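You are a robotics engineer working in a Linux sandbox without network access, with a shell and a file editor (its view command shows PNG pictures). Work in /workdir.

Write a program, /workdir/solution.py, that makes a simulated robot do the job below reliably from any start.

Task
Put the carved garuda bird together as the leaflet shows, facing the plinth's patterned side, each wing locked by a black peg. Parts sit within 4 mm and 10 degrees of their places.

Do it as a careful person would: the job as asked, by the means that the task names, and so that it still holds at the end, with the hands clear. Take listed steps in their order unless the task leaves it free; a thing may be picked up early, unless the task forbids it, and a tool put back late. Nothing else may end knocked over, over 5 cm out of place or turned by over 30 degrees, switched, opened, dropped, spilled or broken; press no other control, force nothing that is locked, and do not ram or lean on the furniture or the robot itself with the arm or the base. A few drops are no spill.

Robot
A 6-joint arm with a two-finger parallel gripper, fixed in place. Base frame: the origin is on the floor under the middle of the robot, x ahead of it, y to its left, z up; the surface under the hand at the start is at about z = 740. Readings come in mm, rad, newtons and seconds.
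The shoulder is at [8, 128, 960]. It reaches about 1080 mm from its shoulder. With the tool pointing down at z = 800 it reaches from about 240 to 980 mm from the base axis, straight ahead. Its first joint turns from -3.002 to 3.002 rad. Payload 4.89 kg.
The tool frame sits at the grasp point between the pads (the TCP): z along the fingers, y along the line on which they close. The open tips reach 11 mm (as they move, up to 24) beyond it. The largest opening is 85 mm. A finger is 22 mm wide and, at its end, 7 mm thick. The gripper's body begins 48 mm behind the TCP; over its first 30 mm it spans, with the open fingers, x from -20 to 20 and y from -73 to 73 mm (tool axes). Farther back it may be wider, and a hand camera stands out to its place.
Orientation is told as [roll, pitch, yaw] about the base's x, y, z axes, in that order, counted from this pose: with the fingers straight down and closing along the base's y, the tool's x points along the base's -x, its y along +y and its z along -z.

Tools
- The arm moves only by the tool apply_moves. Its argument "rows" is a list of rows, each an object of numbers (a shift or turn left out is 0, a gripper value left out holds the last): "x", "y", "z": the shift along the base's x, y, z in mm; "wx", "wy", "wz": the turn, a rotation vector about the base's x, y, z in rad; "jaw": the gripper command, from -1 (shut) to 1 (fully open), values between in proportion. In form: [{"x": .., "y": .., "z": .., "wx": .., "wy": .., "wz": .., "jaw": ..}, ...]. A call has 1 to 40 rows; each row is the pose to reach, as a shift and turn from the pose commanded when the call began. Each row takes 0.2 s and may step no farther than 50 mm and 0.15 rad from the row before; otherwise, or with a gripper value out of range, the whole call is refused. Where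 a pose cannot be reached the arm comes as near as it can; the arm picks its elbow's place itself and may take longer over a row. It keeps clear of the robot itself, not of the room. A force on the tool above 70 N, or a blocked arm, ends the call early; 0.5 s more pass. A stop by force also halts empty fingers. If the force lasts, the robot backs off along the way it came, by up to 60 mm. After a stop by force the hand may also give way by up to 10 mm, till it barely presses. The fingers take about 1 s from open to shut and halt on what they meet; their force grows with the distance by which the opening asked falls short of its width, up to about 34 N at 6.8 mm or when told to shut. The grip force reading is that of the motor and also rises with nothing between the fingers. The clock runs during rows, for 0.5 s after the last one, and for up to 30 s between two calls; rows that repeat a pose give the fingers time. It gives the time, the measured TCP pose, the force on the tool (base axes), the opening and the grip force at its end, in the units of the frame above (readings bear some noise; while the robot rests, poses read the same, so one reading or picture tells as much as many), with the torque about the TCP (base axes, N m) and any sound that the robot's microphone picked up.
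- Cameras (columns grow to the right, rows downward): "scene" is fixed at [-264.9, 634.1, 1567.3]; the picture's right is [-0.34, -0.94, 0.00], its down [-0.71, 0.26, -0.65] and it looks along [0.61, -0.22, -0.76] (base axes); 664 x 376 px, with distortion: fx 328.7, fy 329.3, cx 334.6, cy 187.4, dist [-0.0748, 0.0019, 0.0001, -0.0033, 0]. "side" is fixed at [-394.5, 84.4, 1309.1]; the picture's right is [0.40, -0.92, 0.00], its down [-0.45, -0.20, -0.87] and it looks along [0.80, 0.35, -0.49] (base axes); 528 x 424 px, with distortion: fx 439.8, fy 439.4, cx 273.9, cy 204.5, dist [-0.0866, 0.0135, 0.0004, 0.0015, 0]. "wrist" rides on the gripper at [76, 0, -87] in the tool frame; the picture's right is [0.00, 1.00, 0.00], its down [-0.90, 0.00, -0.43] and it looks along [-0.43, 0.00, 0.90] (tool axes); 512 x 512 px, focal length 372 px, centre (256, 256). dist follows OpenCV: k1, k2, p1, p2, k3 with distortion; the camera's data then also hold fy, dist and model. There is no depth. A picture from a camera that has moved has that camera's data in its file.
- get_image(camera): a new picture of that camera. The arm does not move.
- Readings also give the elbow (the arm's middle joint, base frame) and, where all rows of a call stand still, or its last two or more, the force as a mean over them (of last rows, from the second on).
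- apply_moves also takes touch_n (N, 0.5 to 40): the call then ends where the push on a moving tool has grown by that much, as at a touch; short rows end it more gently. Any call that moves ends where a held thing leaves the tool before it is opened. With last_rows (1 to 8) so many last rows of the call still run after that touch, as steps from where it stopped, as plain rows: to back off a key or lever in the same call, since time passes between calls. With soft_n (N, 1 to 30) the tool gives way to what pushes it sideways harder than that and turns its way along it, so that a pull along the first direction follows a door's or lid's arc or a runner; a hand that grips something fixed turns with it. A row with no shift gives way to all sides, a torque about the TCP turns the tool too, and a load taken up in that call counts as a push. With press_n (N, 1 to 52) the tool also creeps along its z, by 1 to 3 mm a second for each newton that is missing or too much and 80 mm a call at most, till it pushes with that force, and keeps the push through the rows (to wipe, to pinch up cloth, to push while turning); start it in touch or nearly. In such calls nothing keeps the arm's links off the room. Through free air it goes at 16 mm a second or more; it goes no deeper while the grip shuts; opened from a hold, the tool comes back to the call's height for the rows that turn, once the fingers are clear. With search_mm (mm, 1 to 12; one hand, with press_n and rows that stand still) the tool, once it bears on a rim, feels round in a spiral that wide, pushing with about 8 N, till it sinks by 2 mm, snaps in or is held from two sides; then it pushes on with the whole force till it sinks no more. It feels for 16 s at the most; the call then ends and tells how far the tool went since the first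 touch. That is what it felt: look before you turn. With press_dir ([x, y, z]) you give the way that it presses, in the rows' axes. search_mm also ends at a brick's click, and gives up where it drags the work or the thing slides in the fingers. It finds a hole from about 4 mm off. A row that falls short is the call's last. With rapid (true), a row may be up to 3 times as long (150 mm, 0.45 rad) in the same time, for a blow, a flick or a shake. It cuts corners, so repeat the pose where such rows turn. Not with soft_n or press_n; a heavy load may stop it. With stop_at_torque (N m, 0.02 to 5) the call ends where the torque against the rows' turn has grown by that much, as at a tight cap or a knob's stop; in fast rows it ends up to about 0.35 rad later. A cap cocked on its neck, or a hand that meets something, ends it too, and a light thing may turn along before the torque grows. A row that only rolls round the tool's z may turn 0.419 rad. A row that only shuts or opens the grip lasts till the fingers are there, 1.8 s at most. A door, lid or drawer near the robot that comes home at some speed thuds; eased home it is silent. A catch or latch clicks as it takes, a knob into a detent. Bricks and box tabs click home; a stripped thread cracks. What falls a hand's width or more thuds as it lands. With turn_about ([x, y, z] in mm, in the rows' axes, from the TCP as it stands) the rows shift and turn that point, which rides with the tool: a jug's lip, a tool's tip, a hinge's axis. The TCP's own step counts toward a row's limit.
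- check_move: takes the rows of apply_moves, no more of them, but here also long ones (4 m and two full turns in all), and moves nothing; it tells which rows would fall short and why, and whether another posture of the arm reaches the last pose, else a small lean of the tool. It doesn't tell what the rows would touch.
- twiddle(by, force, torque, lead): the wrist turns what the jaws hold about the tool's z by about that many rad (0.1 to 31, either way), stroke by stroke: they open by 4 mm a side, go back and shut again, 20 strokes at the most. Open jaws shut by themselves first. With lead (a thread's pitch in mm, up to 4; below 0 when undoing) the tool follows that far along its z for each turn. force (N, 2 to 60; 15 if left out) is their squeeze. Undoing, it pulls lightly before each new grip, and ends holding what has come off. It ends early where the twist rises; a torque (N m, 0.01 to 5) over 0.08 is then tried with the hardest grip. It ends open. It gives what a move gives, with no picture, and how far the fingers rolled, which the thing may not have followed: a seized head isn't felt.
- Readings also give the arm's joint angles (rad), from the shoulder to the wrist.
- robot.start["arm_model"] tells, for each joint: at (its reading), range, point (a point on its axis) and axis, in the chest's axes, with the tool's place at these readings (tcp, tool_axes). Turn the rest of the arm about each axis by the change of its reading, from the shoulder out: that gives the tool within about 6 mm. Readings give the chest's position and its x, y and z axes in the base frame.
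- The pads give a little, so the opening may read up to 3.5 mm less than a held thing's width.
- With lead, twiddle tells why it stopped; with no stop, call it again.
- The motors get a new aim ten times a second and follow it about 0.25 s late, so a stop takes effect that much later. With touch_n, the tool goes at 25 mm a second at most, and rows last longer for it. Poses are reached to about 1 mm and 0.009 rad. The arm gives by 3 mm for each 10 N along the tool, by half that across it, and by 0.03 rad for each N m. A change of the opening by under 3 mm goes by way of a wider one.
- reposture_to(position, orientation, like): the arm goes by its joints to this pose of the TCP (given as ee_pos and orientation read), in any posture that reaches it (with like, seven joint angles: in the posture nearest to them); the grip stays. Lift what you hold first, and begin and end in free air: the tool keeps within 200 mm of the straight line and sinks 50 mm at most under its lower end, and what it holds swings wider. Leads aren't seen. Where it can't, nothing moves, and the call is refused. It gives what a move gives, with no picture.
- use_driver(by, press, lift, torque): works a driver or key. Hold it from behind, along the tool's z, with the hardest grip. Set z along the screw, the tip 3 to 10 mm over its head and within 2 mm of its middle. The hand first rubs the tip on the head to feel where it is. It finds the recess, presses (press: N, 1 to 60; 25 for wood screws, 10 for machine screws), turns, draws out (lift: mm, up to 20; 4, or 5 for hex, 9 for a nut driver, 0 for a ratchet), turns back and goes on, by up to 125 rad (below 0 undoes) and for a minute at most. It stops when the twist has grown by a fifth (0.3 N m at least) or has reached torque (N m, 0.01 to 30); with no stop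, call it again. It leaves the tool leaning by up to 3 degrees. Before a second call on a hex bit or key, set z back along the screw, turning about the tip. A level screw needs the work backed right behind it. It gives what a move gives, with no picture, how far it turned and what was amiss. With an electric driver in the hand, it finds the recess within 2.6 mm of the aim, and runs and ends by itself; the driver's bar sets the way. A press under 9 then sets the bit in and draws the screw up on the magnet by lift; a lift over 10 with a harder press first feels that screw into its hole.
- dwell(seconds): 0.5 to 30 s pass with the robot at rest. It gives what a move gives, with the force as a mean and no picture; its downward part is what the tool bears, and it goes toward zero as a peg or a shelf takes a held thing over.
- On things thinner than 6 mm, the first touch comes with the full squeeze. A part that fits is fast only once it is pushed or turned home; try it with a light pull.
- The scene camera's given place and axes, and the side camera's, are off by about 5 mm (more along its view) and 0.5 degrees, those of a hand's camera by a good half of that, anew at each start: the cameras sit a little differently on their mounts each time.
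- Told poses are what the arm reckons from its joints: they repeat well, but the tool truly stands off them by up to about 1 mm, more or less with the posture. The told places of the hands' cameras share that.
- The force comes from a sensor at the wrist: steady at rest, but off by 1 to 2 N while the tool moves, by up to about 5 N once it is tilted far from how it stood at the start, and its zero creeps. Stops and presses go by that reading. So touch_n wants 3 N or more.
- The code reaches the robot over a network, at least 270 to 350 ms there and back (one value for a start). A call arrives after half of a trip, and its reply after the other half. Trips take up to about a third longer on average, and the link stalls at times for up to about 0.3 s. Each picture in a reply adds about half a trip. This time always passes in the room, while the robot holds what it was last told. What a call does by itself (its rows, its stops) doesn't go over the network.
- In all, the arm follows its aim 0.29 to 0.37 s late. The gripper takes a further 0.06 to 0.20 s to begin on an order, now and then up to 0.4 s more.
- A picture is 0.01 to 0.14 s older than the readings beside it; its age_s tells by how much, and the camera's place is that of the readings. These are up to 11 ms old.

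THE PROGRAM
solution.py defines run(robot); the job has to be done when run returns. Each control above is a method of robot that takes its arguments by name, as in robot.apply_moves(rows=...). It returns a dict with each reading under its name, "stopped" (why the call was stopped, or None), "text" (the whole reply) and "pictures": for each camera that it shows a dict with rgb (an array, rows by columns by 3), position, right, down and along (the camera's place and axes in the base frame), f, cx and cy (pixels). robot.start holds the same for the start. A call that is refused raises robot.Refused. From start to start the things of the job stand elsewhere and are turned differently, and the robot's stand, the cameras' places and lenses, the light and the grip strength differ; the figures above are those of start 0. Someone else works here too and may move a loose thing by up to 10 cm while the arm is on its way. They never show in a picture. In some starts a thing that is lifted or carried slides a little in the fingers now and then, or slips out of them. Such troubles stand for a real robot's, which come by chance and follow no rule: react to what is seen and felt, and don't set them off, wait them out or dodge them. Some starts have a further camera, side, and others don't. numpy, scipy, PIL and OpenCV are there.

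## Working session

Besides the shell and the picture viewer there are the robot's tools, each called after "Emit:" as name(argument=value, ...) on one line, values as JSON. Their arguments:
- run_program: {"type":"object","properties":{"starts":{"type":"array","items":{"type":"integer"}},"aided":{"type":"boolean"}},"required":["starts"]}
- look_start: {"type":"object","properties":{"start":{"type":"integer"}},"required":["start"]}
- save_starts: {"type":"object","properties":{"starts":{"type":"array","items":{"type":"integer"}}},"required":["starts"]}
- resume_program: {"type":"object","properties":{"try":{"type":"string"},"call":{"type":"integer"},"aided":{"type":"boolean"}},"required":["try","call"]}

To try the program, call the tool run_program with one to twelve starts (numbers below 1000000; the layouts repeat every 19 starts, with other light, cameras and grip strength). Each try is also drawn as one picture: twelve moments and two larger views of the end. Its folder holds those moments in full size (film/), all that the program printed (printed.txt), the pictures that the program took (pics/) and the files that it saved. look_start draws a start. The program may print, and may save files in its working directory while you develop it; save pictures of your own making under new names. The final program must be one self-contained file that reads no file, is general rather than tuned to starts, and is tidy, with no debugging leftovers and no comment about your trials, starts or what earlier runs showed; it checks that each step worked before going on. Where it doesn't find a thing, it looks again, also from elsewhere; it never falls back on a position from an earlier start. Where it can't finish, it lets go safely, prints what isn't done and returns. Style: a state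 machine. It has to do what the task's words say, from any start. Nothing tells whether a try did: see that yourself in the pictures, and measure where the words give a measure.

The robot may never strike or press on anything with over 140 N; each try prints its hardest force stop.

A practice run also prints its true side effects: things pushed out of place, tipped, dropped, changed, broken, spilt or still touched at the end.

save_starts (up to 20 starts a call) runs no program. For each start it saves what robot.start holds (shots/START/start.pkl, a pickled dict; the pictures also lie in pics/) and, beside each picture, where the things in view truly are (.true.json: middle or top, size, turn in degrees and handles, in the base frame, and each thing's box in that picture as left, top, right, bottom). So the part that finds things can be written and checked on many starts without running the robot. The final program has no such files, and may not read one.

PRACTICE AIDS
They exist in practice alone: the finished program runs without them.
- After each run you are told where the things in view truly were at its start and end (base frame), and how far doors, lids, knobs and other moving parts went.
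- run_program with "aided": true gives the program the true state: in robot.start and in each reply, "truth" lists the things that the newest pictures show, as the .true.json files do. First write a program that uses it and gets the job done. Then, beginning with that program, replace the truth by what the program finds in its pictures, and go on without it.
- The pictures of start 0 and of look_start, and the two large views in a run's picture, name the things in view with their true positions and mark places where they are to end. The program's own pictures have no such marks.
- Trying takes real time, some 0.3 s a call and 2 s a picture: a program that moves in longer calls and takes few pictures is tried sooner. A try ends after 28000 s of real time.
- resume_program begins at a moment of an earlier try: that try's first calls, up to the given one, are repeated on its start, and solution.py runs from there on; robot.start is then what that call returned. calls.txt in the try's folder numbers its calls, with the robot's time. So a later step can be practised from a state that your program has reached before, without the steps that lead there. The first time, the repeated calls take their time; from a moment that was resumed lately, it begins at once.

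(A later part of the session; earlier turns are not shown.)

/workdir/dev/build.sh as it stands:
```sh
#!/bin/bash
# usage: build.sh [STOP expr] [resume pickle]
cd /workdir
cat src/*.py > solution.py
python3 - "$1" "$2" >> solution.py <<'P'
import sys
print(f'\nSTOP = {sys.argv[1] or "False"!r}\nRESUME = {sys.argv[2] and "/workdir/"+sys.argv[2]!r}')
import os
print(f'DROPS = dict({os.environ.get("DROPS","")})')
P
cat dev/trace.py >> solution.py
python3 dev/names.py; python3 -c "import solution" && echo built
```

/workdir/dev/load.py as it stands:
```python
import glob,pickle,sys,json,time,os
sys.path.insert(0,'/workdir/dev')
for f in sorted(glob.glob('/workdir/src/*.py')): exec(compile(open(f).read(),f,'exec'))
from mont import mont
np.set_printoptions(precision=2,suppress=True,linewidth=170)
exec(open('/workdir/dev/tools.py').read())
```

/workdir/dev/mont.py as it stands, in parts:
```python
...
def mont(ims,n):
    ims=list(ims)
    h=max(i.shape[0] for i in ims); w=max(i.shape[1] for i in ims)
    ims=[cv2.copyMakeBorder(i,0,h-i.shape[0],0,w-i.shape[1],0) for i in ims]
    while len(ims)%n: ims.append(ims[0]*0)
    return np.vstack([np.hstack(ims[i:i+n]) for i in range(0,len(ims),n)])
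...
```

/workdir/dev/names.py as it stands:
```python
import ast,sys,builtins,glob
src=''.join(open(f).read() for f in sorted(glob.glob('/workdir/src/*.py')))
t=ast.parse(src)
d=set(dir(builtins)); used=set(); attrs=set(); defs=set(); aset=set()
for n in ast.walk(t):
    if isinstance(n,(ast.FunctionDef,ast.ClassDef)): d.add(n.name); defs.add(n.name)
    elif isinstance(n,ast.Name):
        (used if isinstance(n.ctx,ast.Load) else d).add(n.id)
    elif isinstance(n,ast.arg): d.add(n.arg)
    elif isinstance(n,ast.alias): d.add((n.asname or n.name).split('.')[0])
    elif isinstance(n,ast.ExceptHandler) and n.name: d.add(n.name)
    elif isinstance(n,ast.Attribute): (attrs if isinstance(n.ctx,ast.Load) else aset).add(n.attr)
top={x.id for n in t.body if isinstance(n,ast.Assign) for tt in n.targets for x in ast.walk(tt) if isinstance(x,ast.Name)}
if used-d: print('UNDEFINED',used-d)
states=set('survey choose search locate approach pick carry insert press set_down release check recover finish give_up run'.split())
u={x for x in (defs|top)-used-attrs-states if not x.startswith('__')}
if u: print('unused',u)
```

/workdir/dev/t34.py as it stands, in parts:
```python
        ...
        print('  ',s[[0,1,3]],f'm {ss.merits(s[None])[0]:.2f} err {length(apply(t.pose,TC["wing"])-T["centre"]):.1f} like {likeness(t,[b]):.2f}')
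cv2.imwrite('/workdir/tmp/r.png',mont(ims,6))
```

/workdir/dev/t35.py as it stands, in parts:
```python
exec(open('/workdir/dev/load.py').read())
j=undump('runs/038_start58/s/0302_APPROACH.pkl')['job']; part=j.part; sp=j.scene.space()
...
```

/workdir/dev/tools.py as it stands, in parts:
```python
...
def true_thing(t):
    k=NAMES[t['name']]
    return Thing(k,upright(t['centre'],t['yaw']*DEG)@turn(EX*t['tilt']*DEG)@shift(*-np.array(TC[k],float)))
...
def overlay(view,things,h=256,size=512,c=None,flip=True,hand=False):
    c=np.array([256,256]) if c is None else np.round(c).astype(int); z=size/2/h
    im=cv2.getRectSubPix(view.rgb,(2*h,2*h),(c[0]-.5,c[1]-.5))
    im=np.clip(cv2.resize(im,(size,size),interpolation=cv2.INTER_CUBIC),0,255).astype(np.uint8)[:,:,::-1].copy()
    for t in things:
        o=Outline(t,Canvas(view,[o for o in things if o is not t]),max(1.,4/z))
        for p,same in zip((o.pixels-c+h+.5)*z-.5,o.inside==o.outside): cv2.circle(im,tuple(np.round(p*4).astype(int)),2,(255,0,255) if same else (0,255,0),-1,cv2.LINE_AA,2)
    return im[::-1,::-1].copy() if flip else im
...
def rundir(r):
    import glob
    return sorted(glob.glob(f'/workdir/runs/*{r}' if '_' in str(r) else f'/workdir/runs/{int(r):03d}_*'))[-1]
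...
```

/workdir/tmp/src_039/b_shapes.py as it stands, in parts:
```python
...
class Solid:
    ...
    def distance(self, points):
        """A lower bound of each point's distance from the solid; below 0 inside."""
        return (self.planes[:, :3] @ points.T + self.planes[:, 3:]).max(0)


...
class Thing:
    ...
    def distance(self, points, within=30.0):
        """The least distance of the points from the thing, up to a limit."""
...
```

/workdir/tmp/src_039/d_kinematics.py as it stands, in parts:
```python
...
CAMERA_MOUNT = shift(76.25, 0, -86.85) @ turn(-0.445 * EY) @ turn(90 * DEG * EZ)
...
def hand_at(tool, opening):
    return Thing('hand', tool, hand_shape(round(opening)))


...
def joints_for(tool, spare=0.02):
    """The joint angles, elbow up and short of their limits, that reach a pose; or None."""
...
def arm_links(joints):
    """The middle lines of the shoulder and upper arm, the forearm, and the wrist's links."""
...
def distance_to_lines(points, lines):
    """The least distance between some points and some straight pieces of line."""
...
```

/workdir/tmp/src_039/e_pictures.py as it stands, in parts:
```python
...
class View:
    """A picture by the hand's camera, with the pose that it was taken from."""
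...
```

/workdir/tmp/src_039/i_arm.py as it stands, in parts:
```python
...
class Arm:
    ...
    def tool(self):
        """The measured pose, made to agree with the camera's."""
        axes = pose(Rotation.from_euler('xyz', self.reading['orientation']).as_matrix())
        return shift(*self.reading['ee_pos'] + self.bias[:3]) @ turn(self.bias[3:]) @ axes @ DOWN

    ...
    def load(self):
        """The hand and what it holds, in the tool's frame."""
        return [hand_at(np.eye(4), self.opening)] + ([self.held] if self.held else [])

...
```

Emit:
run_program(starts=[68,69,70,71,72,73,74,75,76,77,78,79])

```text
start 68: the program ran to its end; ended at 902 s after 436 calls; force stops 0; side effects: none; picture: runs/039_start68/film.png
truly, at the start (base frame, mm): bird plinth middle [492.0, 356.0, 754.0], turned 132.0 degrees; carved bird body middle [351.0, 292.0, 768.0], turned 80.0 degrees; bird leg middle [227.0, 652.0, 780.0], turned 162.0 degrees; carved wing middle [806.0, 471.0, 793.0], turned 170.0 degrees; black locking peg middle [277.0, 402.0, 746.0], turned -90.0 degrees; bird leg middle [250.0, 340.0, 780.0], turned -135.0 degrees; carved wing middle [887.0, 360.0, 793.0], turned -10.0 degrees; black locking peg middle [191.0, 407.0, 746.0], turned -100.0 degrees; fan-shaped tail middle [739.0, 381.0, 807.0], turned -10.0 degrees; bird neck middle [420.0, 481.0, 768.0], turned -87.0 degrees; beaked bird head middle [646.0, 311.0, 756.0], turned 122.0 degrees; red crest middle [294.0, 487.0, 773.0], turned 2.0 degrees; leg holder middle [217.0, 527.0, 751.0], turned 2.0 degrees; bird leaflet middle [555.0, 699.0, 873.0], turned -10.0 degrees
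truly, at the end (base frame, mm): bird plinth middle [492.0, 356.0, 754.0], turned 132.0 degrees; carved bird body middle [487.0, 351.0, 846.0], turned 133.0 degrees; bird leg middle [482.0, 368.0, 791.0], turned 132.0 degrees; carved wing middle [434.0, 402.0, 885.0], turned 133.0 degrees; black locking peg middle [497.0, 335.0, 865.0], turned -147.0 degrees; bird leg middle [502.0, 345.0, 791.0], turned 133.0 degrees; carved wing middle [534.0, 295.0, 885.0], turned -47.0 degrees; black locking peg middle [472.0, 362.0, 865.0], turned 77.0 degrees; fan-shaped tail middle [468.0, 333.0, 915.0], turned -47.0 degrees; bird neck middle [502.0, 365.0, 889.0], turned -139.0 degrees; beaked bird head middle [508.0, 372.0, 922.0], turned 132.0 degrees; red crest middle [501.0, 366.0, 949.0], turned 42.0 degrees; bird leaflet middle [555.0, 699.0, 873.0], turned -10.0 degrees; wing holder middle [836.0, 415.0, 753.0], turned -10.0 degrees; leg holder middle [217.0, 527.0, 751.0], turned 2.0 degrees
The bird is put together.

start 69: the program ran to its end; ended at 962 s after 476 calls; force stops 0; side effects: none; picture: runs/039_start69/film.png
truly, at the start (base frame, mm): bird plinth middle [511.0, 376.0, 754.0], turned -9.0 degrees; carved bird body middle [442.0, 223.0, 768.0], turned -139.0 degrees; bird leg middle [159.0, 620.0, 780.0], turned 28.0 degrees; carved wing middle [816.0, 390.0, 793.0], turned 154.0 degrees; black locking peg middle [99.0, 372.0, 746.0], turned 32.0 degrees; bird leg middle [381.0, 297.0, 780.0], turned -81.0 degrees; carved wing middle [864.0, 262.0, 793.0], turned -26.0 degrees; black locking peg middle [64.0, 552.0, 746.0], turned 80.0 degrees; fan-shaped tail middle [727.0, 322.0, 807.0], turned -26.0 degrees; bird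 neck middle [256.0, 615.0, 768.0], turned -28.0 degrees; beaked bird head middle [739.0, 185.0, 756.0], turned 47.0 degrees; red crest middle [338.0, 376.0, 773.0], turned -7.0 degrees; leg holder middle [269.0, 427.0, 751.0], turned -7.0 degrees; bird leaflet middle [570.0, 634.0, 873.0], turned -14.0 degrees
truly, at the end (base frame, mm): bird plinth middle [511.0, 376.0, 754.0], turned -9.0 degrees; carved bird body middle [513.0, 383.0, 846.0], turned -9.0 degrees; bird leg middle [497.0, 378.0, 791.0], turned -9.0 degrees; carved wing middle [586.0, 376.0, 885.0], turned -9.0 degrees; black locking peg middle [532.0, 385.0, 865.0], turned -160.0 degrees; bird leg middle [527.0, 373.0, 791.0], turned -10.0 degrees; carved wing middle [442.0, 398.0, 885.0], turned 171.0 degrees; black locking peg middle [496.0, 390.0, 865.0], turned 147.0 degrees; fan-shaped tail middle [518.0, 408.0, 915.0], turned 171.0 degrees; bird neck middle [511.0, 363.0, 889.0], turned -9.0 degrees; beaked bird head middle [509.0, 354.0, 922.0], turned -10.0 degrees; red crest middle [510.0, 364.0, 949.0], turned 81.0 degrees; bird leaflet middle [570.0, 634.0, 873.0], turned -14.0 degrees; leg holder middle [269.0, 427.0, 751.0], turned -7.0 degrees
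The bird is put together.

start 70: the program ran to its end; ended at 953 s after 481 calls; force stops 0; side effects: none; picture: runs/039_start70/film.png
truly, at the start (base frame, mm): bird plinth middle [405.0, 552.0, 754.0], turned -9.0 degrees; carved bird body middle [330.0, 398.0, 768.0], turned 136.0 degrees; bird leg middle [35.0, 419.0, 780.0], turned 116.0 degrees; carved wing middle [646.0, 514.0, 793.0], turned -179.0 degrees; black locking peg middle [-63.0, 756.0, 746.0], turned -93.0 degrees; bird leg middle [-25.0, 598.0, 780.0], turned 136.0 degrees; carved wing middle [747.0, 421.0, 793.0], turned 1.0 degrees; black locking peg middle [12.0, 497.0, 746.0], turned -100.0 degrees; fan-shaped tail middle [598.0, 413.0, 807.0], turned 1.0 degrees; bird neck middle [171.0, 446.0, 751.0], turned 174.0 degrees; beaked bird head middle [502.0, 371.0, 756.0], turned -173.0 degrees; red crest middle [232.0, 544.0, 773.0], turned -13.0 degrees; leg holder middle [168.0, 603.0, 751.0], turned -13.0 degrees
truly, at the end (base frame, mm): bird plinth middle [405.0, 552.0, 754.0], turned -9.0 degrees; carved bird body middle [407.0, 559.0, 846.0], turned -10.0 degrees; bird leg middle [390.0, 555.0, 791.0], turned -9.0 degrees; carved wing middle [479.0, 551.0, 885.0], turned -10.0 degrees; black locking peg middle [425.0, 560.0, 865.0], turned 63.0 degrees; bird leg middle [420.0, 550.0, 791.0], turned -10.0 degrees; carved wing middle [335.0, 575.0, 885.0], turned 170.0 degrees; black locking peg middle [389.0, 566.0, 865.0], turned 95.0 degrees; fan-shaped tail middle [411.0, 585.0, 915.0], turned -10.0 degrees; bird neck middle [403.0, 540.0, 889.0], turned -11.0 degrees; beaked bird head middle [402.0, 530.0, 922.0], turned -9.0 degrees; red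 crest middle [403.0, 540.0, 949.0], turned 81.0 degrees; leg holder middle [168.0, 603.0, 751.0], turned -13.0 degrees; bird leaflet middle [419.0, 825.0, 873.0], turned -12.0 degrees; wing holder middle [687.0, 465.0, 753.0], turned 1.0 degrees
The bird is put together.

start 71: the program ran to its end; ended at 844 s after 445 calls; force stops 0; side effects: none; picture: runs/039_start71/film.png
truly, at the start (base frame, mm): bird plinth middle [577.0, 54.0, 754.0], turned -54.0 degrees; carved bird body middle [404.0, 8.0, 768.0], turned -11.0 degrees; bird leg middle [331.0, 94.0, 780.0], turned 172.0 degrees; carved wing middle [828.0, -120.0, 793.0], turned 118.0 degrees; black locking peg middle [247.0, 363.0, 746.0], turned 135.0 degrees; bird leg middle [453.0, 421.0, 780.0], turned 84.0 degrees; carved wing middle [791.0, -252.0, 793.0], turned -62.0 degrees; black locking peg middle [560.0, 369.0, 746.0], turned -133.0 degrees; fan-shaped tail middle [716.0, -122.0, 807.0], turned -62.0 degrees; bird neck middle [246.0, 183.0, 768.0], turned 65.0 degrees; beaked bird head middle [541.0, -113.0, 756.0], turned -150.0 degrees; red crest middle [462.0, 130.0, 773.0], turned -47.0 degrees; leg holder middle [442.0, 214.0, 751.0], turned -47.0 degrees; bird leaflet middle [796.0, 211.0, 873.0], turned -56.0 degrees
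truly, at the end (base frame, mm): bird plinth middle [577.0, 54.0, 754.0], turned -54.0 degrees; carved bird body middle [583.0, 58.0, 846.0], turned -55.0 degrees; bird leg middle [569.0, 66.0, 791.0], turned -55.0 degrees; carved wing middle [545.0, 120.0, 885.0], turned 125.0 degrees; black locking peg middle [577.0, 75.0, 865.0], turned 23.0 degrees; bird leg middle [586.0, 41.0, 791.0], turned -55.0 degrees; carved wing middle [628.0, 0.0, 885.0], turned -55.0 degrees; black locking peg middle [597.0, 45.0, 865.0], turned -151.0 degrees; fan-shaped tail middle [605.0, 72.0, 915.0], turned -55.0 degrees; bird neck middle [567.0, 46.0, 889.0], turned 122.0 degrees; beaked bird head middle [560.0, 41.0, 922.0], turned -55.0 degrees; red crest middle [568.0, 46.0, 949.0], turned 37.0 degrees; leg holder middle [442.0, 214.0, 751.0], turned -47.0 degrees; bird leaflet middle [796.0, 211.0, 873.0], turned -56.0 degrees
The bird is put together.

start 72: the program ran to its end; ended at 930 s after 478 calls; force stops 0; side effects: none; picture: runs/039_start72/film.png
truly, at the start (base frame, mm): bird plinth middle [480.0, 423.0, 754.0], turned -31.0 degrees; carved bird body middle [410.0, 283.0, 768.0], turned 34.0 degrees; bird leg middle [313.0, 309.0, 780.0], turned 137.0 degrees; carved wing middle [749.0, 365.0, 793.0], turned -177.0 degrees; black locking peg middle [258.0, 562.0, 746.0], turned 30.0 degrees; bird leg middle [30.0, 395.0, 780.0], turned -81.0 degrees; carved wing middle [852.0, 275.0, 793.0], turned 3.0 degrees; black locking peg middle [227.0, 628.0, 746.0], turned 153.0 degrees; fan-shaped tail middle [703.0, 262.0, 807.0], turned 3.0 degrees; bird neck middle [294.0, 593.0, 768.0], turned -143.0 degrees; beaked bird head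 middle [588.0, 225.0, 756.0], turned -173.0 degrees; red crest middle [274.0, 402.0, 773.0], turned -10.0 degrees; leg holder middle [208.0, 457.0, 751.0], turned -10.0 degrees; bird leaflet middle [543.0, 653.0, 873.0], turned -16.0 degrees
truly, at the end (base frame, mm): bird plinth middle [480.0, 423.0, 754.0], turned -31.0 degrees; carved bird body middle [484.0, 429.0, 846.0], turned -30.0 degrees; bird leg middle [493.0, 415.0, 791.0], turned -31.0 degrees; carved wing middle [549.0, 396.0, 885.0], turned -30.0 degrees; black locking peg middle [501.0, 423.0, 865.0], turned 139.0 degrees; bird leg middle [467.0, 431.0, 791.0], turned -31.0 degrees; carved wing middle [423.0, 471.0, 885.0], turned 149.0 degrees; black locking peg middle [470.0, 442.0, 865.0], turned 72.0 degrees; fan-shaped tail middle [497.0, 452.0, 915.0], turned -29.0 degrees; bird neck middle [474.0, 412.0, 889.0], turned -119.0 degrees; beaked bird head middle [469.0, 404.0, 922.0], turned -30.0 degrees; red crest middle [475.0, 413.0, 949.0], turned 60.0 degrees; bird leaflet middle [543.0, 653.0, 873.0], turned -16.0 degrees; leg holder middle [208.0, 457.0, 751.0], turned -10.0 degrees
The bird is put together.

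start 73: the program ran to its end; ended at 1038 s after 512 calls; force stops 0; side effects: none; picture: runs/039_start73/film.png
truly, at the start (base frame, mm): bird plinth middle [441.0, 517.0, 754.0], turned -9.0 degrees; carved bird body middle [272.0, 367.0, 768.0], turned -23.0 degrees; bird leg middle [94.0, 403.0, 780.0], turned -105.0 degrees; carved wing middle [644.0, 491.0, 793.0], turned -175.0 degrees; black locking peg middle [31.0, 558.0, 759.0], turned -9.0 degrees; bird leg middle [230.0, 713.0, 753.0], turned -23.0 degrees; carved wing middle [750.0, 404.0, 793.0], turned 5.0 degrees; black locking peg middle [25.0, 465.0, 746.0], turned -13.0 degrees; fan-shaped tail middle [601.0, 387.0, 807.0], turned 5.0 degrees; bird neck middle [161.0, 753.0, 768.0], turned -25.0 degrees; beaked bird head middle [463.0, 316.0, 756.0], turned 61.0 degrees; red crest middle [222.0, 545.0, 773.0], turned -9.0 degrees; leg holder middle [155.0, 599.0, 751.0], turned -9.0 degrees
truly, at the end (base frame, mm): bird plinth middle [441.0, 517.0, 754.0], turned -9.0 degrees; carved bird body middle [442.0, 524.0, 846.0], turned -9.0 degrees; bird leg middle [456.0, 515.0, 791.0], turned -10.0 degrees; carved wing middle [515.0, 518.0, 885.0], turned -9.0 degrees; black locking peg middle [461.0, 525.0, 865.0], turned -20.0 degrees; bird leg middle [426.0, 520.0, 791.0], turned -9.0 degrees; carved wing middle [371.0, 540.0, 885.0], turned 170.0 degrees; black locking peg middle [425.0, 532.0, 865.0], turned 57.0 degrees; fan-shaped tail middle [446.0, 550.0, 915.0], turned -9.0 degrees; bird neck middle [439.0, 505.0, 889.0], turned 82.0 degrees; beaked bird head middle [439.0, 496.0, 922.0], turned -9.0 degrees; red crest middle [440.0, 505.0, 949.0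], turned 81.0 degrees; bird leaflet middle [473.0, 779.0, 873.0], turned -10.0 degrees; leg holder middle [155.0, 599.0, 751.0], turned -9.0 degrees; wing holder middle [687.0, 444.0, 753.0], turned 5.0 degrees
LOCATE: the head is not where it was
The bird is put together.

start 74: the program ran to its end; ended at 1225 s after 620 calls; force stops 0; side effects: none; picture: runs/039_start74/film.png
truly, at the start (base frame, mm): bird plinth middle [370.0, 446.0, 754.0], turned -9.0 degrees; carved bird body middle [199.0, 319.0, 768.0], turned 37.0 degrees; bird leg middle [121.0, 299.0, 780.0], turned 65.0 degrees; carved wing middle [657.0, 417.0, 793.0], turned 178.0 degrees; black locking peg middle [17.0, 351.0, 746.0], turned -73.0 degrees; bird leg middle [76.0, 650.0, 780.0], turned 92.0 degrees; carved wing middle [752.0, 318.0, 793.0], turned -2.0 degrees; black locking peg middle [-44.0, 474.0, 745.0], turned -62.0 degrees; fan-shaped tail middle [602.0, 319.0, 807.0], turned -2.0 degrees; bird neck middle [234.0, 388.0, 768.0], turned -170.0 degrees; beaked bird head middle [418.0, 264.0, 756.0], turned 25.0 degrees; red crest middle [169.0, 460.0, 773.0], turned -17.0 degrees; leg holder middle [110.0, 523.0, 751.0], turned -17.0 degrees; bird leaflet middle [441.0, 680.0, 873.0], turned -16.0 degrees
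truly, at the end (base frame, mm): bird plinth middle [370.0, 446.0, 754.0], turned -9.0 degrees; carved bird body middle [372.0, 453.0, 846.0], turned -8.0 degrees; bird leg middle [356.0, 449.0, 791.0], turned -10.0 degrees; carved wing middle [446.0, 449.0, 885.0], turned -7.0 degrees; black locking peg middle [391.0, 455.0, 865.0], turned -179.0 degrees; bird leg middle [386.0, 444.0, 791.0], turned -10.0 degrees; carved wing middle [300.0, 469.0, 885.0], turned 171.0 degrees; black locking peg middle [354.0, 460.0, 865.0], turned 70.0 degrees; fan-shaped tail middle [376.0, 479.0, 915.0], turned -8.0 degrees; bird neck middle [370.0, 434.0, 889.0], turned 173.0 degrees; beaked bird head middle [369.0, 425.0, 922.0], turned -9.0 degrees; red crest middle [370.0, 435.0, 949.0], turned 80.0 degrees; bird leaflet middle [444.0, 719.0, 873.0], turned -24.0 degrees; leg holder middle [110.0, 523.0, 751.0], turned -17.0 degrees
INSERT: the neck has slid too far in the fingers
INSERT: the neck has slid too far in the fingers
CARRY: the neck slipped out of the fingers
The bird is put together.

start 75: the program ran to its end; ended at 904 s after 462 calls; force stops 0; side effects: none; picture: runs/039_start75/film.png
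truly, at the start (base frame, mm): bird plinth middle [412.0, 512.0, 754.0], turned 8.0 degrees; carved bird body middle [329.0, 306.0, 768.0], turned 166.0 degrees; bird leg middle [180.0, 395.0, 780.0], turned 109.0 degrees; carved wing middle [683.0, 449.0, 793.0], turned -176.0 degrees; black locking peg middle [-35.0, 570.0, 746.0], turned -64.0 degrees; bird leg middle [135.0, 337.0, 780.0], turned -127.0 degrees; carved wing middle [789.0, 362.0, 793.0], turned 4.0 degrees; black locking peg middle [104.0, 413.0, 746.0], turned -140.0 degrees; fan-shaped tail middle [641.0, 346.0, 807.0], turned 4.0 degrees; bird neck middle [22.0, 372.0, 768.0], turned 52.0 degrees; beaked bird head middle [571.0, 276.0, 756.0], turned -107.0 degrees; red crest middle [213.0, 437.0, 773.0], turned -27.0 degrees
truly, at the end (base frame, mm): bird plinth middle [412.0, 512.0, 754.0], turned 8.0 degrees; carved bird body middle [412.0, 519.0, 846.0], turned 7.0 degrees; bird leg middle [428.0, 514.0, 791.0], turned 8.0 degrees; carved wing middle [339.0, 514.0, 885.0], turned -172.0 degrees; black locking peg middle [393.0, 521.0, 865.0], turned 109.0 degrees; bird leg middle [398.0, 510.0, 791.0], turned 7.0 degrees; carved wing middle [484.0, 532.0, 885.0], turned 7.0 degrees; black locking peg middle [430.0, 525.0, 865.0], turned -155.0 degrees; fan-shaped tail middle [409.0, 545.0, 915.0], turned 7.0 degrees; bird neck middle [414.0, 500.0, 889.0], turned 95.0 degrees; beaked bird head middle [416.0, 490.0, 922.0], turned 7.0 degrees; red crest middle [415.0, 500.0, 949.0], turned 97.0 degrees; bird leaflet middle [479.0, 725.0, 873.0], turned 3.0 degrees; leg holder middle [166.0, 510.0, 751.0], turned -27.0 degrees; wing holder middle [727.0, 403.0, 753.0], turned 4.0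 degrees
The bird is put together.

start 76: the program ran to its end; ended at 813 s after 432 calls; force stops 0; side effects: none; picture: runs/039_start76/film.png
truly, at the start (base frame, mm): bird plinth middle [429.0, 527.0, 754.0], turned 5.0 degrees; carved bird body middle [327.0, 385.0, 768.0], turned -81.0 degrees; bird leg middle [234.0, 418.0, 780.0], turned -96.0 degrees; carved wing middle [720.0, 492.0, 793.0], turned 171.0 degrees; black locking peg middle [-22.0, 587.0, 745.0], turned 113.0 degrees; bird leg middle [159.0, 390.0, 780.0], turned -64.0 degrees; carved wing middle [802.0, 383.0, 793.0], turned -9.0 degrees; black locking peg middle [72.0, 391.0, 746.0], turned -102.0 degrees; fan-shaped tail middle [654.0, 402.0, 807.0], turned -9.0 degrees; bird neck middle [512.0, 304.0, 768.0], turned -33.0 degrees; beaked bird head middle [523.0, 379.0, 756.0], turned -151.0 degrees; red crest middle [198.0, 520.0, 773.0], turned -33.0 degrees; wing holder middle [751.0, 437.0, 753.0], turned -9.0 degrees
truly, at the end (base frame, mm): bird plinth middle [429.0, 527.0, 754.0], turned 5.0 degrees; carved bird body middle [429.0, 534.0, 846.0], turned 6.0 degrees; bird leg middle [445.0, 528.0, 791.0], turned 5.0 degrees; carved wing middle [502.0, 545.0, 885.0], turned 6.0 degrees; black locking peg middle [411.0, 536.0, 865.0], turned 151.0 degrees; bird leg middle [415.0, 526.0, 791.0], turned 5.0 degrees; carved wing middle [356.0, 531.0, 885.0], turned -174.0 degrees; black locking peg middle [447.0, 541.0, 865.0], turned -97.0 degrees; fan-shaped tail middle [427.0, 560.0, 915.0], turned 6.0 degrees; bird neck middle [431.0, 515.0, 889.0], turned 5.0 degrees; beaked bird head middle [432.0, 506.0, 922.0], turned 5.0 degrees; red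 crest middle [432.0, 515.0, 949.0], turned -85.0 degrees; bird leaflet middle [498.0, 742.0, 873.0], turned -7.0 degrees; leg holder middle [158.0, 596.0, 751.0], turned -33.0 degrees
The bird is put together.

start 77: the program ran to its end; ended at 904 s after 479 calls; force stops 0; side effects: none; picture: runs/039_start77/film.png
truly, at the start (base frame, mm): bird plinth middle [511.0, 446.0, 754.0], turned -9.0 degrees; carved bird body middle [328.0, 321.0, 768.0], turned 6.0 degrees; bird leg middle [228.0, 375.0, 780.0], turned 68.0 degrees; carved wing middle [755.0, 419.0, 793.0], turned -169.0 degrees; black locking peg middle [64.0, 456.0, 746.0], turned -82.0 degrees; bird leg middle [206.0, 637.0, 780.0], turned -106.0 degrees; carved wing middle [870.0, 344.0, 793.0], turned 11.0 degrees; black locking peg middle [163.0, 352.0, 746.0], turned -61.0 degrees; fan-shaped tail middle [724.0, 312.0, 807.0], turned 11.0 degrees; bird neck middle [116.0, 612.0, 768.0], turned 126.0 degrees; beaked bird head middle [452.0, 279.0, 756.0], turned 85.0 degrees; red crest middle [334.0, 447.0, 773.0], turned -6.0 degrees
truly, at the end (base frame, mm): bird plinth middle [511.0, 446.0, 754.0], turned -9.0 degrees; carved bird body middle [513.0, 454.0, 846.0], turned -9.0 degrees; bird leg middle [527.0, 444.0, 791.0], turned -9.0 degrees; carved wing middle [442.0, 470.0, 885.0], turned 170.0 degrees; black locking peg middle [496.0, 461.0, 865.0], turned -45.0 degrees; bird leg middle [497.0, 449.0, 791.0], turned -9.0 degrees; carved wing middle [586.0, 446.0, 885.0], turned -9.0 degrees; black locking peg middle [532.0, 455.0, 865.0], turned -112.0 degrees; fan-shaped tail middle [517.0, 479.0, 915.0], turned -9.0 degrees; bird neck middle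 [510.0, 434.0, 889.0], turned 172.0 degrees; beaked bird head middle [509.0, 425.0, 922.0], turned -9.0 degrees; red crest middle [511.0, 435.0, 949.0], turned 81.0 degrees; bird leaflet middle [544.0, 704.0, 873.0], turned -11.0 degrees; leg holder middle [264.0, 498.0, 751.0], turned -6.0 degrees; wing holder middle [803.0, 378.0, 753.0], turned 11.0 degrees
LOCATE: the peg is not where it was
The bird is put together.

start 78: the program ran to its end; ended at 882 s after 455 calls; force stops 0; side effects: none; picture: runs/039_start78/film.png
truly, at the start (base frame, mm): bird plinth middle [462.0, 543.0, 754.0], turned 6.0 degrees; carved bird body middle [343.0, 406.0, 768.0], turned 115.0 degrees; bird leg middle [207.0, 667.0, 780.0], turned -90.0 degrees; carved wing middle [730.0, 505.0, 793.0], turned 174.0 degrees; black locking peg middle [7.0, 461.0, 746.0], turned -173.0 degrees; bird leg middle [68.0, 711.0, 780.0], turned -129.0 degrees; carved wing middle [819.0, 401.0, 793.0], turned -6.0 degrees; black locking peg middle [281.0, 632.0, 746.0], turned -121.0 degrees; fan-shaped tail middle [670.0, 411.0, 807.0], turned -6.0 degrees; bird neck middle [147.0, 363.0, 768.0], turned 162.0 degrees; beaked bird head middle [568.0, 343.0, 756.0], turned 68.0 degrees; red crest middle [252.0, 505.0, 773.0], turned -6.0 degrees
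truly, at the end (base frame, mm): bird plinth middle [462.0, 543.0, 754.0], turned 6.0 degrees; carved bird body middle [462.0, 550.0, 846.0], turned 6.0 degrees; bird leg middle [477.0, 544.0, 791.0], turned 7.0 degrees; carved wing middle [534.0, 562.0, 885.0], turned 6.0 degrees; black locking peg middle [443.0, 552.0, 865.0], turned 94.0 degrees; bird leg middle [447.0, 541.0, 791.0], turned 7.0 degrees; carved wing middle [389.0, 546.0, 885.0], turned -174.0 degrees; black locking peg middle [480.0, 556.0, 865.0], turned -151.0 degrees; fan-shaped tail middle [459.0, 576.0, 915.0], turned 7.0 degrees; bird neck middle [464.0, 530.0, 889.0], turned -85.0 degrees; beaked bird head middle [466.0, 521.0, 922.0], turned 6.0 degrees; red crest middle [465.0, 531.0, 949.0], turned 96.0 degrees; bird leaflet middle [441.0, 789.0, 873.0], turned -11.0 degrees; leg holder middle [182.0, 555.0, 751.0], turned -6.0 degrees; wing holder middle [764.0, 451.0, 753.0], turned -6.0 degrees
The bird is put together.

start 79: the program ran to its end; ended at 926 s after 481 calls; force stops 0; side effects: none; picture: runs/039_start79/film.png
truly, at the start (base frame, mm): bird plinth middle [582.0, 461.0, 754.0], turned -3.0 degrees; carved bird body middle [394.0, 314.0, 768.0], turned 1.0 degrees; bird leg middle [232.0, 678.0, 780.0], turned 23.0 degrees; carved wing middle [800.0, 367.0, 793.0], turned -160.0 degrees; black locking peg middle [156.0, 411.0, 746.0], turned -19.0 degrees; bird leg middle [352.0, 613.0, 780.0], turned 88.0 degrees; carved wing middle [925.0, 311.0, 793.0], turned 20.0 degrees; black locking peg middle [223.0, 316.0, 746.0], turned -3.0 degrees; fan-shaped tail middle [786.0, 255.0, 807.0], turned 20.0 degrees; bird neck middle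 [458.0, 370.0, 768.0], turned -39.0 degrees; beaked bird head middle [618.0, 260.0, 756.0], turned 11.0 degrees; red crest middle [392.0, 432.0, 773.0], turned -9.0 degrees
truly, at the end (base frame, mm): bird plinth middle [582.0, 461.0, 754.0], turned -3.0 degrees; carved bird body middle [583.0, 468.0, 846.0], turned -3.0 degrees; bird leg middle [567.0, 462.0, 791.0], turned -3.0 degrees; carved wing middle [656.0, 468.0, 885.0], turned -3.0 degrees; black locking peg middle [602.0, 471.0, 865.0], turned 107.0 degrees; bird leg middle [598.0, 460.0, 791.0], turned -3.0 degrees; carved wing middle [510.0, 476.0, 885.0], turned 177.0 degrees; black locking peg middle [565.0, 473.0, 865.0], turned 93.0 degrees; fan-shaped tail middle [584.0, 494.0, 915.0], turned -3.0 degrees; bird neck middle [583.0, 448.0, 889.0], turned -3.0 degrees; beaked bird head middle [582.0, 439.0, 922.0], turned -4.0 degrees; red crest middle [583.0, 448.0, 949.0], turned 86.0 degrees; bird leaflet middle [631.0, 648.0, 873.0], turned -22.0 degrees; wing holder middle [855.0, 335.0, 753.0], turned 22.0 degrees; leg holder middle [325.0, 486.0, 751.0], turned -9.0 degrees
The bird is put together.
```

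View /workdir/runs/039_start74/film.png

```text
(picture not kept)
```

```bash
cd /workdir; ls runs/039_start74 runs/039_start74/film; ls runs/039_start74/pics | wc -l; ls runs/039_start74/pics | head -12; sed -n 375,520p runs/039_start74/calls.txt | cut -c1-110 | paste - - | column -t | head -80
```

```text
runs/039_start74:
calls.txt
film
film.png
pics
printed.txt
solution.py

runs/039_start74/film:
00_0s.png
01_39s.png
02_90s.png
03_145s.png
04_210s.png
05_301s.png
06_379s.png
07_530s.png
08_731s.png
09_962s.png
10_1070s.png
11_1225s.png
378
000_scene.json
000_scene.png
000_side.json
000_side.png
000_wrist.json
000_wrist.png
002_wrist.json
002_wrist.png
005_wrist.json
005_wrist.png
009_wrist.json
009_wrist.pngbash: column: command not found
```

```bash
cd /workdir && sed -n '1,3p;255,375p' runs/039_start74/calls.txt | cut -c1-90 | paste - - | head -70; cat runs/039_start74/pics/009_wrist.json | head -c 900; cat dev/mont.py
```

```text
1 1.5 s apply_moves	2 1.8 s get_image
3 2.5 s check_move	255 519.1 s apply_moves
256 519.5 s get_image	257 522.3 s apply_moves
258 522.6 s get_image	259 527.3 s apply_moves
260 527.7 s get_image	261 529.7 s apply_moves
262 532.4 s apply_moves	263 532.9 s check_move
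264 534.4 s apply_moves	265 536.5 s apply_moves
266 536.9 s get_image	267 537.6 s check_move
268 541.1 s apply_moves	269 541.5 s get_image
270 544.6 s check_move	271 548.4 s apply_moves
272 548.8 s get_image	273 549.4 s check_move
274 552.3 s apply_moves	275 552.6 s get_image
276 553.3 s check_move	277 556.6 s apply_moves
278 557.0 s get_image	279 561.7 s check_move
280 563.9 s apply_moves	281 571.8 s apply_moves
282 572.1 s get_image	283 575.7 s apply_moves
284 577.3 s apply_moves	285 577.7 s get_image
286 580.1 s apply_moves	287 581.0 s check_move
288 587.9 s apply_moves	289 588.3 s get_image
290 591.3 s apply_moves	291 591.7 s get_image
292 596.4 s apply_moves	293 596.8 s get_image
294 599.0 s apply_moves	295 601.8 s apply_moves
296 602.2 s check_move	297 604.7 s apply_moves
298 606.7 s apply_moves	299 607.0 s get_image
300 607.6 s check_move	301 610.6 s apply_moves
302 610.9 s get_image	303 613.1 s check_move
304 615.6 s apply_moves	305 616.0 s get_image
306 616.6 s check_move	307 619.8 s apply_moves
308 620.1 s get_image	309 620.7 s check_move
310 624.0 s apply_moves	311 624.4 s get_image
312 625.9 s check_move	313 627.8 s apply_moves
314 632.8 s apply_moves	315 633.1 s get_image
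316 636.7 s apply_moves	317 638.5 s apply_moves
318 638.8 s get_image	319 641.3 s apply_moves
320 641.8 s check_move	321 646.2 s apply_moves
322 646.6 s get_image	323 649.0 s apply_moves
324 649.4 s get_image	325 653.6 s apply_moves
326 654.0 s get_image	327 656.2 s apply_moves
328 659.0 s apply_moves	329 659.5 s check_move
330 663.8 s apply_moves	331 665.7 s apply_moves
332 666.0 s get_image	333 666.7 s check_move
334 669.1 s apply_moves	335 669.5 s get_image
336 671.2 s check_move	337 676.3 s apply_moves
338 676.8 s get_image	339 677.5 s check_move
340 682.0 s apply_moves	341 682.4 s get_image
342 683.1 s check_move	343 688.5 s apply_moves
344 688.9 s get_image	345 692.6 s check_move
346 694.3 s apply_moves	347 697.9 s apply_moves
348 698.3 s get_image	349 701.9 s apply_moves
350 703.6 s apply_moves	351 704.0 s get_image
352 706.4 s apply_moves	353 707.0 s check_move
354 711.3 s apply_moves	355 711.7 s get_image
356 714.7 s apply_moves	357 715.2 s check_move
358 719.3 s apply_moves	359 719.7 s get_image
360 722.3 s apply_moves	361 726.0 s apply_moves
362 727.8 s apply_moves	363 730.5 s apply_moves
364 731.0 s check_move	365 733.9 s apply_moves
366 735.8 s apply_moves	367 736.2 s get_image
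368 736.8 s check_move	369 740.1 s apply_moves
370 740.5 s get_image	371 742.1 s check_move
372 744.2 s apply_moves	373 744.5 s get_image
374 745.2 s check_move	375 748.8 s apply_moves
{"position": [-7.9, 621.3, 1183.3], "right": [-0.4959, 0.8684, -0.0017], "down": [0.8554, 0.4888, 0.1715], "along": [0.1497, 0.0836, -0.9852], "f": 372.2, "cx": 256.0, "cy": 256.0, "age_s": 0.031}import pickle,numpy as np,cv2,glob,sys
def mont(ims,n):
    ims=list(ims)
    h=max(i.shape[0] for i in ims); w=max(i.shape[1] for i in ims)
    ims=[cv2.copyMakeBorder(i,0,h-i.shape[0],0,w-i.shape[1],0) for i in ims]
    while len(ims)%n: ims.append(ims[0]*0)
    return np.vstack([np.hstack(ims[i:i+n]) for i in range(0,len(ims),n)])
if __name__=='__main__':
    k=sys.argv[1]; h=int(sys.argv[2]); ims=[]
    for el in (88,60,33):
        for az in (0,90,180,270):
            try: im=pickle.load(open(f'runs/003_start4/p{k}_{az}_{el}.pkl','rb'))['pictures']['wrist']['rgb'][::-1,::-1,::-1]
            except Exception: im=np.zeros((512,512,3),np.uint8)
            im=cv2.resize(im[256-h:256+h,256-h:256+h],(400,400),interpolation=cv2.INTER_CUBIC)
            cv2.putText(im,f'{az} {el}',(5,20),0,.6,(0,255,0),1); ims.append(im)
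    cv2.imwrite(f'tmp/p{k}.png',mont(ims,4))
```

```bash
cd /workdir && cp solution.py tmp/solution_039.py && dev/build.sh "job.setbacks>11"
```

```text
unused {'shove'}
built
```

Emit:
run_program(starts=[74,93], aided=true)

```text
start 74: the program ran to its end; ended at 1078 s after 528 calls; force stops 0; side effects: none; picture: runs/040_start74/film.png
truly, at the start (base frame, mm): bird plinth middle [370.0, 446.0, 754.0], turned -9.0 degrees; carved bird body middle [199.0, 319.0, 768.0], turned 37.0 degrees; bird leg middle [121.0, 299.0, 780.0], turned 65.0 degrees; carved wing middle [657.0, 417.0, 793.0], turned 178.0 degrees; black locking peg middle [17.0, 351.0, 746.0], turned -73.0 degrees; bird leg middle [76.0, 650.0, 780.0], turned 92.0 degrees; carved wing middle [752.0, 318.0, 793.0], turned -2.0 degrees; black locking peg middle [-44.0, 474.0, 745.0], turned -62.0 degrees; fan-shaped tail middle [602.0, 319.0, 807.0], turned -2.0 degrees; bird neck middle [234.0, 388.0, 768.0], turned -170.0 degrees; beaked bird head middle [418.0, 264.0, 756.0], turned 25.0 degrees; red crest middle [169.0, 460.0, 773.0], turned -17.0 degrees; leg holder middle [110.0, 523.0, 751.0], turned -17.0 degrees; bird leaflet middle [441.0, 680.0, 873.0], turned -16.0 degrees
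truly, at the end (base frame, mm): bird plinth middle [370.0, 446.0, 754.0], turned -9.0 degrees; carved bird body middle [372.0, 454.0, 846.0], turned -7.0 degrees; bird leg middle [355.0, 449.0, 791.0], turned -10.0 degrees; carved wing middle [445.0, 448.0, 885.0], turned -7.0 degrees; black locking peg middle [391.0, 455.0, 865.0], turned 161.0 degrees; bird leg middle [385.0, 444.0, 791.0], turned -10.0 degrees; carved wing middle [300.0, 467.0, 885.0], turned 172.0 degrees; black locking peg middle [354.0, 460.0, 865.0], turned 70.0 degrees; fan-shaped tail middle [375.0, 479.0, 915.0], turned -7.0 degrees; bird neck middle [369.0, 434.0, 889.0], turned -9.0 degrees; beaked bird head middle [369.0, 425.0, 922.0], turned -9.0 degrees; red crest middle [370.0, 435.0, 949.0], turned 82.0 degrees; bird leaflet middle [441.0, 680.0, 873.0], turned -16.0 degrees; leg holder middle [110.0, 523.0, 751.0], turned -17.0 degrees
END DONE undone [] clock 1077.6 cpu 202 real 918 MB 285

start 93: the program ran to its end; ended at 922 s after 475 calls; force stops 0; side effects: none; picture: runs/040_start93/film.png
truly, at the start (base frame, mm): bird plinth middle [370.0, 446.0, 754.0], turned -9.0 degrees; carved bird body middle [199.0, 319.0, 768.0], turned 37.0 degrees; bird leg middle [121.0, 299.0, 780.0], turned 65.0 degrees; carved wing middle [657.0, 417.0, 793.0], turned 178.0 degrees; black locking peg middle [17.0, 350.0, 746.0], turned -73.0 degrees; bird leg middle [76.0, 650.0, 780.0], turned 92.0 degrees; carved wing middle [752.0, 318.0, 793.0], turned -2.0 degrees; black locking peg middle [-44.0, 474.0, 745.0], turned -62.0 degrees; fan-shaped tail middle [602.0, 319.0, 807.0], turned -2.0 degrees; bird neck middle [234.0, 388.0, 768.0], turned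 -170.0 degrees; beaked bird head middle [418.0, 264.0, 756.0], turned 25.0 degrees; red crest middle [169.0, 460.0, 773.0], turned -17.0 degrees; leg holder middle [110.0, 523.0, 751.0], turned -17.0 degrees
truly, at the end (base frame, mm): bird plinth middle [366.0, 447.0, 754.0], turned -9.0 degrees; carved bird body middle [367.0, 454.0, 846.0], turned -9.0 degrees; bird leg middle [351.0, 449.0, 791.0], turned -9.0 degrees; carved wing middle [295.0, 468.0, 885.0], turned 173.0 degrees; black locking peg middle [349.0, 460.0, 865.0], turned 47.0 degrees; bird leg middle [381.0, 445.0, 791.0], turned -9.0 degrees; carved wing middle [440.0, 447.0, 885.0], turned -8.0 degrees; black locking peg middle [386.0, 455.0, 865.0], turned 93.0 degrees; fan-shaped tail middle [371.0, 480.0, 915.0], turned -8.0 degrees; bird neck middle [364.0, 434.0, 889.0], turned -99.0 degrees; beaked bird head middle [362.0, 425.0, 922.0], turned -9.0 degrees; red crest middle [363.0, 435.0, 949.0], turned 81.0 degrees; bird leaflet middle [441.0, 680.0, 873.0], turned -16.0 degrees; leg holder middle [110.0, 523.0, 751.0], turned -17.0 degrees
END DONE undone [] clock 921.5 cpu 109 real 720 MB 276
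```

```bash
cd /workdir && cat > dev/pv.py <<'E'
exec(open('/workdir/dev/load.py').read())
def pview(r,n,opening=85):
    f=f'{rundir(r)}/pics/{n:03d}_wrist'; p=json.load(open(f+'.json')); p['rgb']=cv2.imread(f+'.png')[:,:,::-1].copy()
    v=View(p,opening,CAMERA_MOUNT,0); v.n=n; return v
def pnums(r): return sorted(int(os.path.basename(f).split('_')[0]) for f in glob.glob(rundir(r)+'/pics/*_wrist.png'))
def sheet(r,ns,things=(),size=266,cols=6,h=256):
    ims=[]
    for n in ns:
        im=overlay(pview(r,n),things,h,size); cv2.putText(im,str(n),(4,18),0,.6,(0,0,255),2); ims.append(im)
    cv2.imwrite('/workdir/tmp/r.png',mont(ims,cols))
E
cat > dev/t36.py <<'E'
exec(open('/workdir/dev/pv.py').read())
r='039_start74'; L=true_thing(dict(name='bird leaflet',centre=[441,680,873],yaw=-16,tilt=0))
ns=[n for n in pnums(r) if 255<n<370]
for n in ns:
    v=pview(r,n); q=joints_for(v.tool,0)
    print(n,np.round(v.tool[:3,3]),round(hand_at(v.tool,85).distance(L.cloud,99)),q is not None and round(distance_to_lines(L.cloud,arm_links(q)[3:])),end=' | ')
sheet(r,[n for n in ns if n in (256,260,266,269,289,293,299,302,322,326,332,335,338,341,344,355,359,367)],[L])
E
rm -f tmp/r.png; python3 dev/t36.py; W=150 dev/lg 040_start74 0 999 "leaflet" | head -30;  W=150 dev/lg 040_start74 0 999 "^[A-Z_]+:|SET_DOWN|SHOVE|SEARCH"
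```

```text
259 [389. 410. 959.] 99 417 | 262 [339. 421. 967.] 99 433 | 265 [436. 641. 966.] 34 186 | 268 [335. 714. 938.] -7 147 | 271 [456. 710. 969.] -3 181 | 275 [ 17. 373. 803.] 99 349 | 278 [ 18. 351. 808.] 99 443 | 281 [ -2. 339. 803.] 99 526 | 286 [-36. 335. 799.] 99 510 | 289 [ -5. 344. 767.] 99 488 | 293 [395. 437. 946.] 99 418 | 295 [396. 437. 926.] 99 409 | 297 [395. 435. 899.] 99 397 | 304 [405. 400. 956.] 99 436 | 307 [358. 424. 964.] 99 418 | 310 [-43. 453. 803.] 99 457 | 313 [-45. 475. 807.] 99 391 | 316 [-25. 485. 804.] 99 282 | 321 [ -9. 469. 809.] 99 333 | 324 [-27. 472. 768.] 99 319 | 328 [353. 440. 943.] 99 446 | 331 [353. 441. 924.] 99 436 | 333 [353. 441. 896.] 99 422 | 339 [355. 404. 956.] 99 456 | 342 [323. 429. 964.] 99 421 | 345 [557. 307. 883.] 99 406 | 348 [592. 330. 895.] 99 347 | 352 [615. 364. 884.] 99 223 | 356 [575. 321. 862.] 99 356 | 359 [597. 320. 823.] 99 333 | 363 [371. 481. 969.] 99 312 | 365 [372. 480. 956.] 99 307 | 367 [372. 481. 937.] 99 297 |  like 0.82 [best_of] leaflet [441.5 681.5 872.6] yaw -16.5 tilt 0.0
 like 0.82 [best_of] leaflet [441.5 681.5 872.6] yaw -16.5 tilt 0.0
 like 0.82 [best_of] leaflet [441.5 681.5 872.6] yaw -16.5 tilt 0.0
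 like 0.82 [best_of] leaflet [441.5 681.5 872.6] yaw -16.5 tilt 0.0
 best 0.71 [review 1] leaflet [440.6 681.3 872.5] yaw -16.3 tilt 0.0 | err [-0.4 1.3 -0.5] tyaw -16 ttilt 0
 HAVE leaflet [440.6 681.3 872.5] yaw -16.3 tilt 0.0 | err [-0.4 1.3 -0.5] tyaw -16 ttilt 0
 HAVE leaflet [440.6 681.3 872.5] yaw -16.3 tilt 0.0 | err [-0.4 1.3 -0.5] tyaw -16 ttilt 0
 best 0.73 [review 1] leaflet [448.6 684.3 872.5] yaw -16.6 tilt 0.0 | err [ 7.6 4.3 -0.5] tyaw -16 ttilt 0
 best 0.71 [review 1] leaflet [450.6 683.8 872.5] yaw -16.0 tilt 0.0 | err [ 9.6 3.8 -0.5] tyaw -16 ttilt 0
 best 0.71 [review 1] leaflet [451.7 683.6 872.5] yaw -15.4 tilt 0.0 | err [10.7 3.6 -0.5] tyaw -16 ttilt 0
 HAVE leaflet [451.7 683.6 872.5] yaw -15.4 tilt 0.0 | err [10.7 3.6 -0.5] tyaw -16 ttilt 0
 HAVE leaflet [451.7 683.6 872.5] yaw -15.4 tilt 0.0 | err [10.7 3.6 -0.5] tyaw -16 ttilt 0
== SEARCH leg #119 clock 241.7 cpu 40 real 169
INSERT: the neck has slid too far in the fingers
== SET_DOWN neck #355 clock 713.4 cpu 92 real 509
== SEARCH neck #367 clock 735.0 cpu 95 real 525
== SET_DOWN neck #395 clock 827.7 cpu 178 real 672
PICK: something is in the way to the neck
```

View /workdir/tmp/r.png

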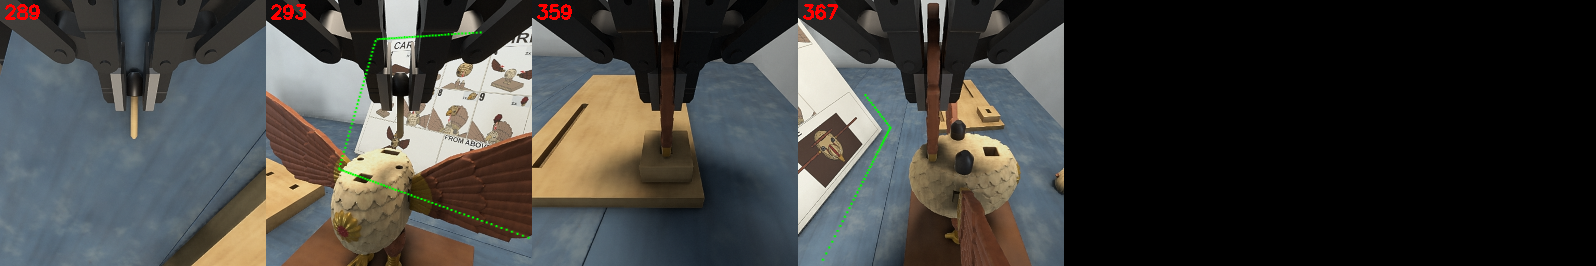

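```bash
cd /workdir && sed -i 's/^sheet(r.*/sheet(r,[259,262,265,268,271,275],[L])/; s/255<n<370/0<n<0/' dev/t36.py && rm -f tmp/r.png && python3 dev/t36.py;  W=190 dev/lg 040_start74 338 425 "^== |^[A-Z_]+:|held|sight|\[pick|\[locate|TOUCH"
```

```text
 like 0.77 [locate] neck [233.7 388.3 768. ] yaw 101.0 tilt 0.0 | err [-0.3 0.3 0. ] tyaw -170 ttilt 0
 like 0.77 [locate] neck [233.7 388.3 768. ] yaw -169.4 tilt 0.0 | err [-0.3 0.3 0. ] tyaw -170 ttilt 0
== APPROACH neck #341 clock 681.0 cpu 90 real 484
== PICK neck #344 clock 691.8 cpu 91 real 490
 best 0.77 [pick 1] neck [234. 388.5 768. ] yaw -169.4 tilt 0.0 | err [-0. 0.5 0. ] tyaw -170 ttilt 0
== CARRY neck #348 clock 697.6 cpu 92 real 494
== INSERT neck #351 clock 705.4 cpu 92 real 500
 held 0.04 0.4s neck [368.5 436.8 919.4] yaw -98.5 tilt 18.2 | err [ 1.5 6.8 16.4] tyaw -99 ttilt 3
INSERT: the neck has slid too far in the fingers
== RECOVER neck #352 clock 705.4 cpu 92 real 502
== CARRY neck #352 clock 705.4 cpu 92 real 502
== SET_DOWN neck #355 clock 713.4 cpu 92 real 509
 held 0.19 1.1s neck [236.5 388.9 779.2] yaw -170.5 tilt 21.9 | err [13.5 1.9 0.2] tyaw -170 ttilt 20
== RELEASE neck #358 clock 721.3 cpu 94 real 516
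== CHECK neck #360 clock 725.8 cpu 94 real 519
== CHOOSE neck #367 clock 735.0 cpu 95 real 525
== SEARCH neck #367 clock 735.0 cpu 95 real 525
== CHOOSE neck #376 clock 752.5 cpu 97 real 537
== LOCATE neck #376 clock 752.5 cpu 97 real 537
 like 0.84 [locate] neck [247.7 436.9 752.1] yaw 137.2 tilt 96.6 | err [-0.3 0.9 0.1] tyaw -106 ttilt 97
 like 0.85 [locate] neck [247.7 436.8 752.1] yaw 134.9 tilt 96.6 | err [-0.3 0.8 0.1] tyaw -106 ttilt 97
== APPROACH neck #385 clock 770.6 cpu 98 real 550
== PICK neck #388 clock 811.5 cpu 177 real 653
 best 0.83 [pick 1] neck [248.1 436.8 752.1] yaw 134.8 tilt 96.6 | err [0.1 0.8 0.1] tyaw -106 ttilt 97
== CARRY neck #392 clock 817.3 cpu 177 real 660
== SET_DOWN neck #395 clock 827.7 cpu 178 real 672
 held 0.81 0.5s neck [-80.7 647.8 776.8] yaw 62.5 tilt 101.1 | err [0.3 0.8 0.8] tyaw -127 ttilt 101
== RELEASE neck #398 clock 834.4 cpu 178 real 680
== LOCATE neck #400 clock 838.7 cpu 178 real 683
 like 0.82 [locate] neck [-81.8 647.7 752. ] yaw 65.3 tilt 97.1 | err [ 0.2 0.7 -0. ] tyaw -126 ttilt 97
 like 0.82 [locate] neck [-81.8 647.7 751.9] yaw 152.5 tilt 97.1 | err [ 0.2 0.7 -0.1] tyaw -126 ttilt 97
== APPROACH neck #410 clock 852.9 cpu 179 real 696
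== PICK neck #413 clock 862.1 cpu 180 real 703
 best 0.79 [pick 1] neck [-82.1 648. 752. ] yaw 152.5 tilt 97.1 | err [-0.1 1. -0. ] tyaw -126 ttilt 97
PICK: something is in the way to the neck
== RECOVER neck #415 clock 866.3 cpu 180 real 707
== CHOOSE neck #416 clock 868.5 cpu 180 real 709
== LOCATE neck #416 clock 868.5 cpu 180 real 709
```

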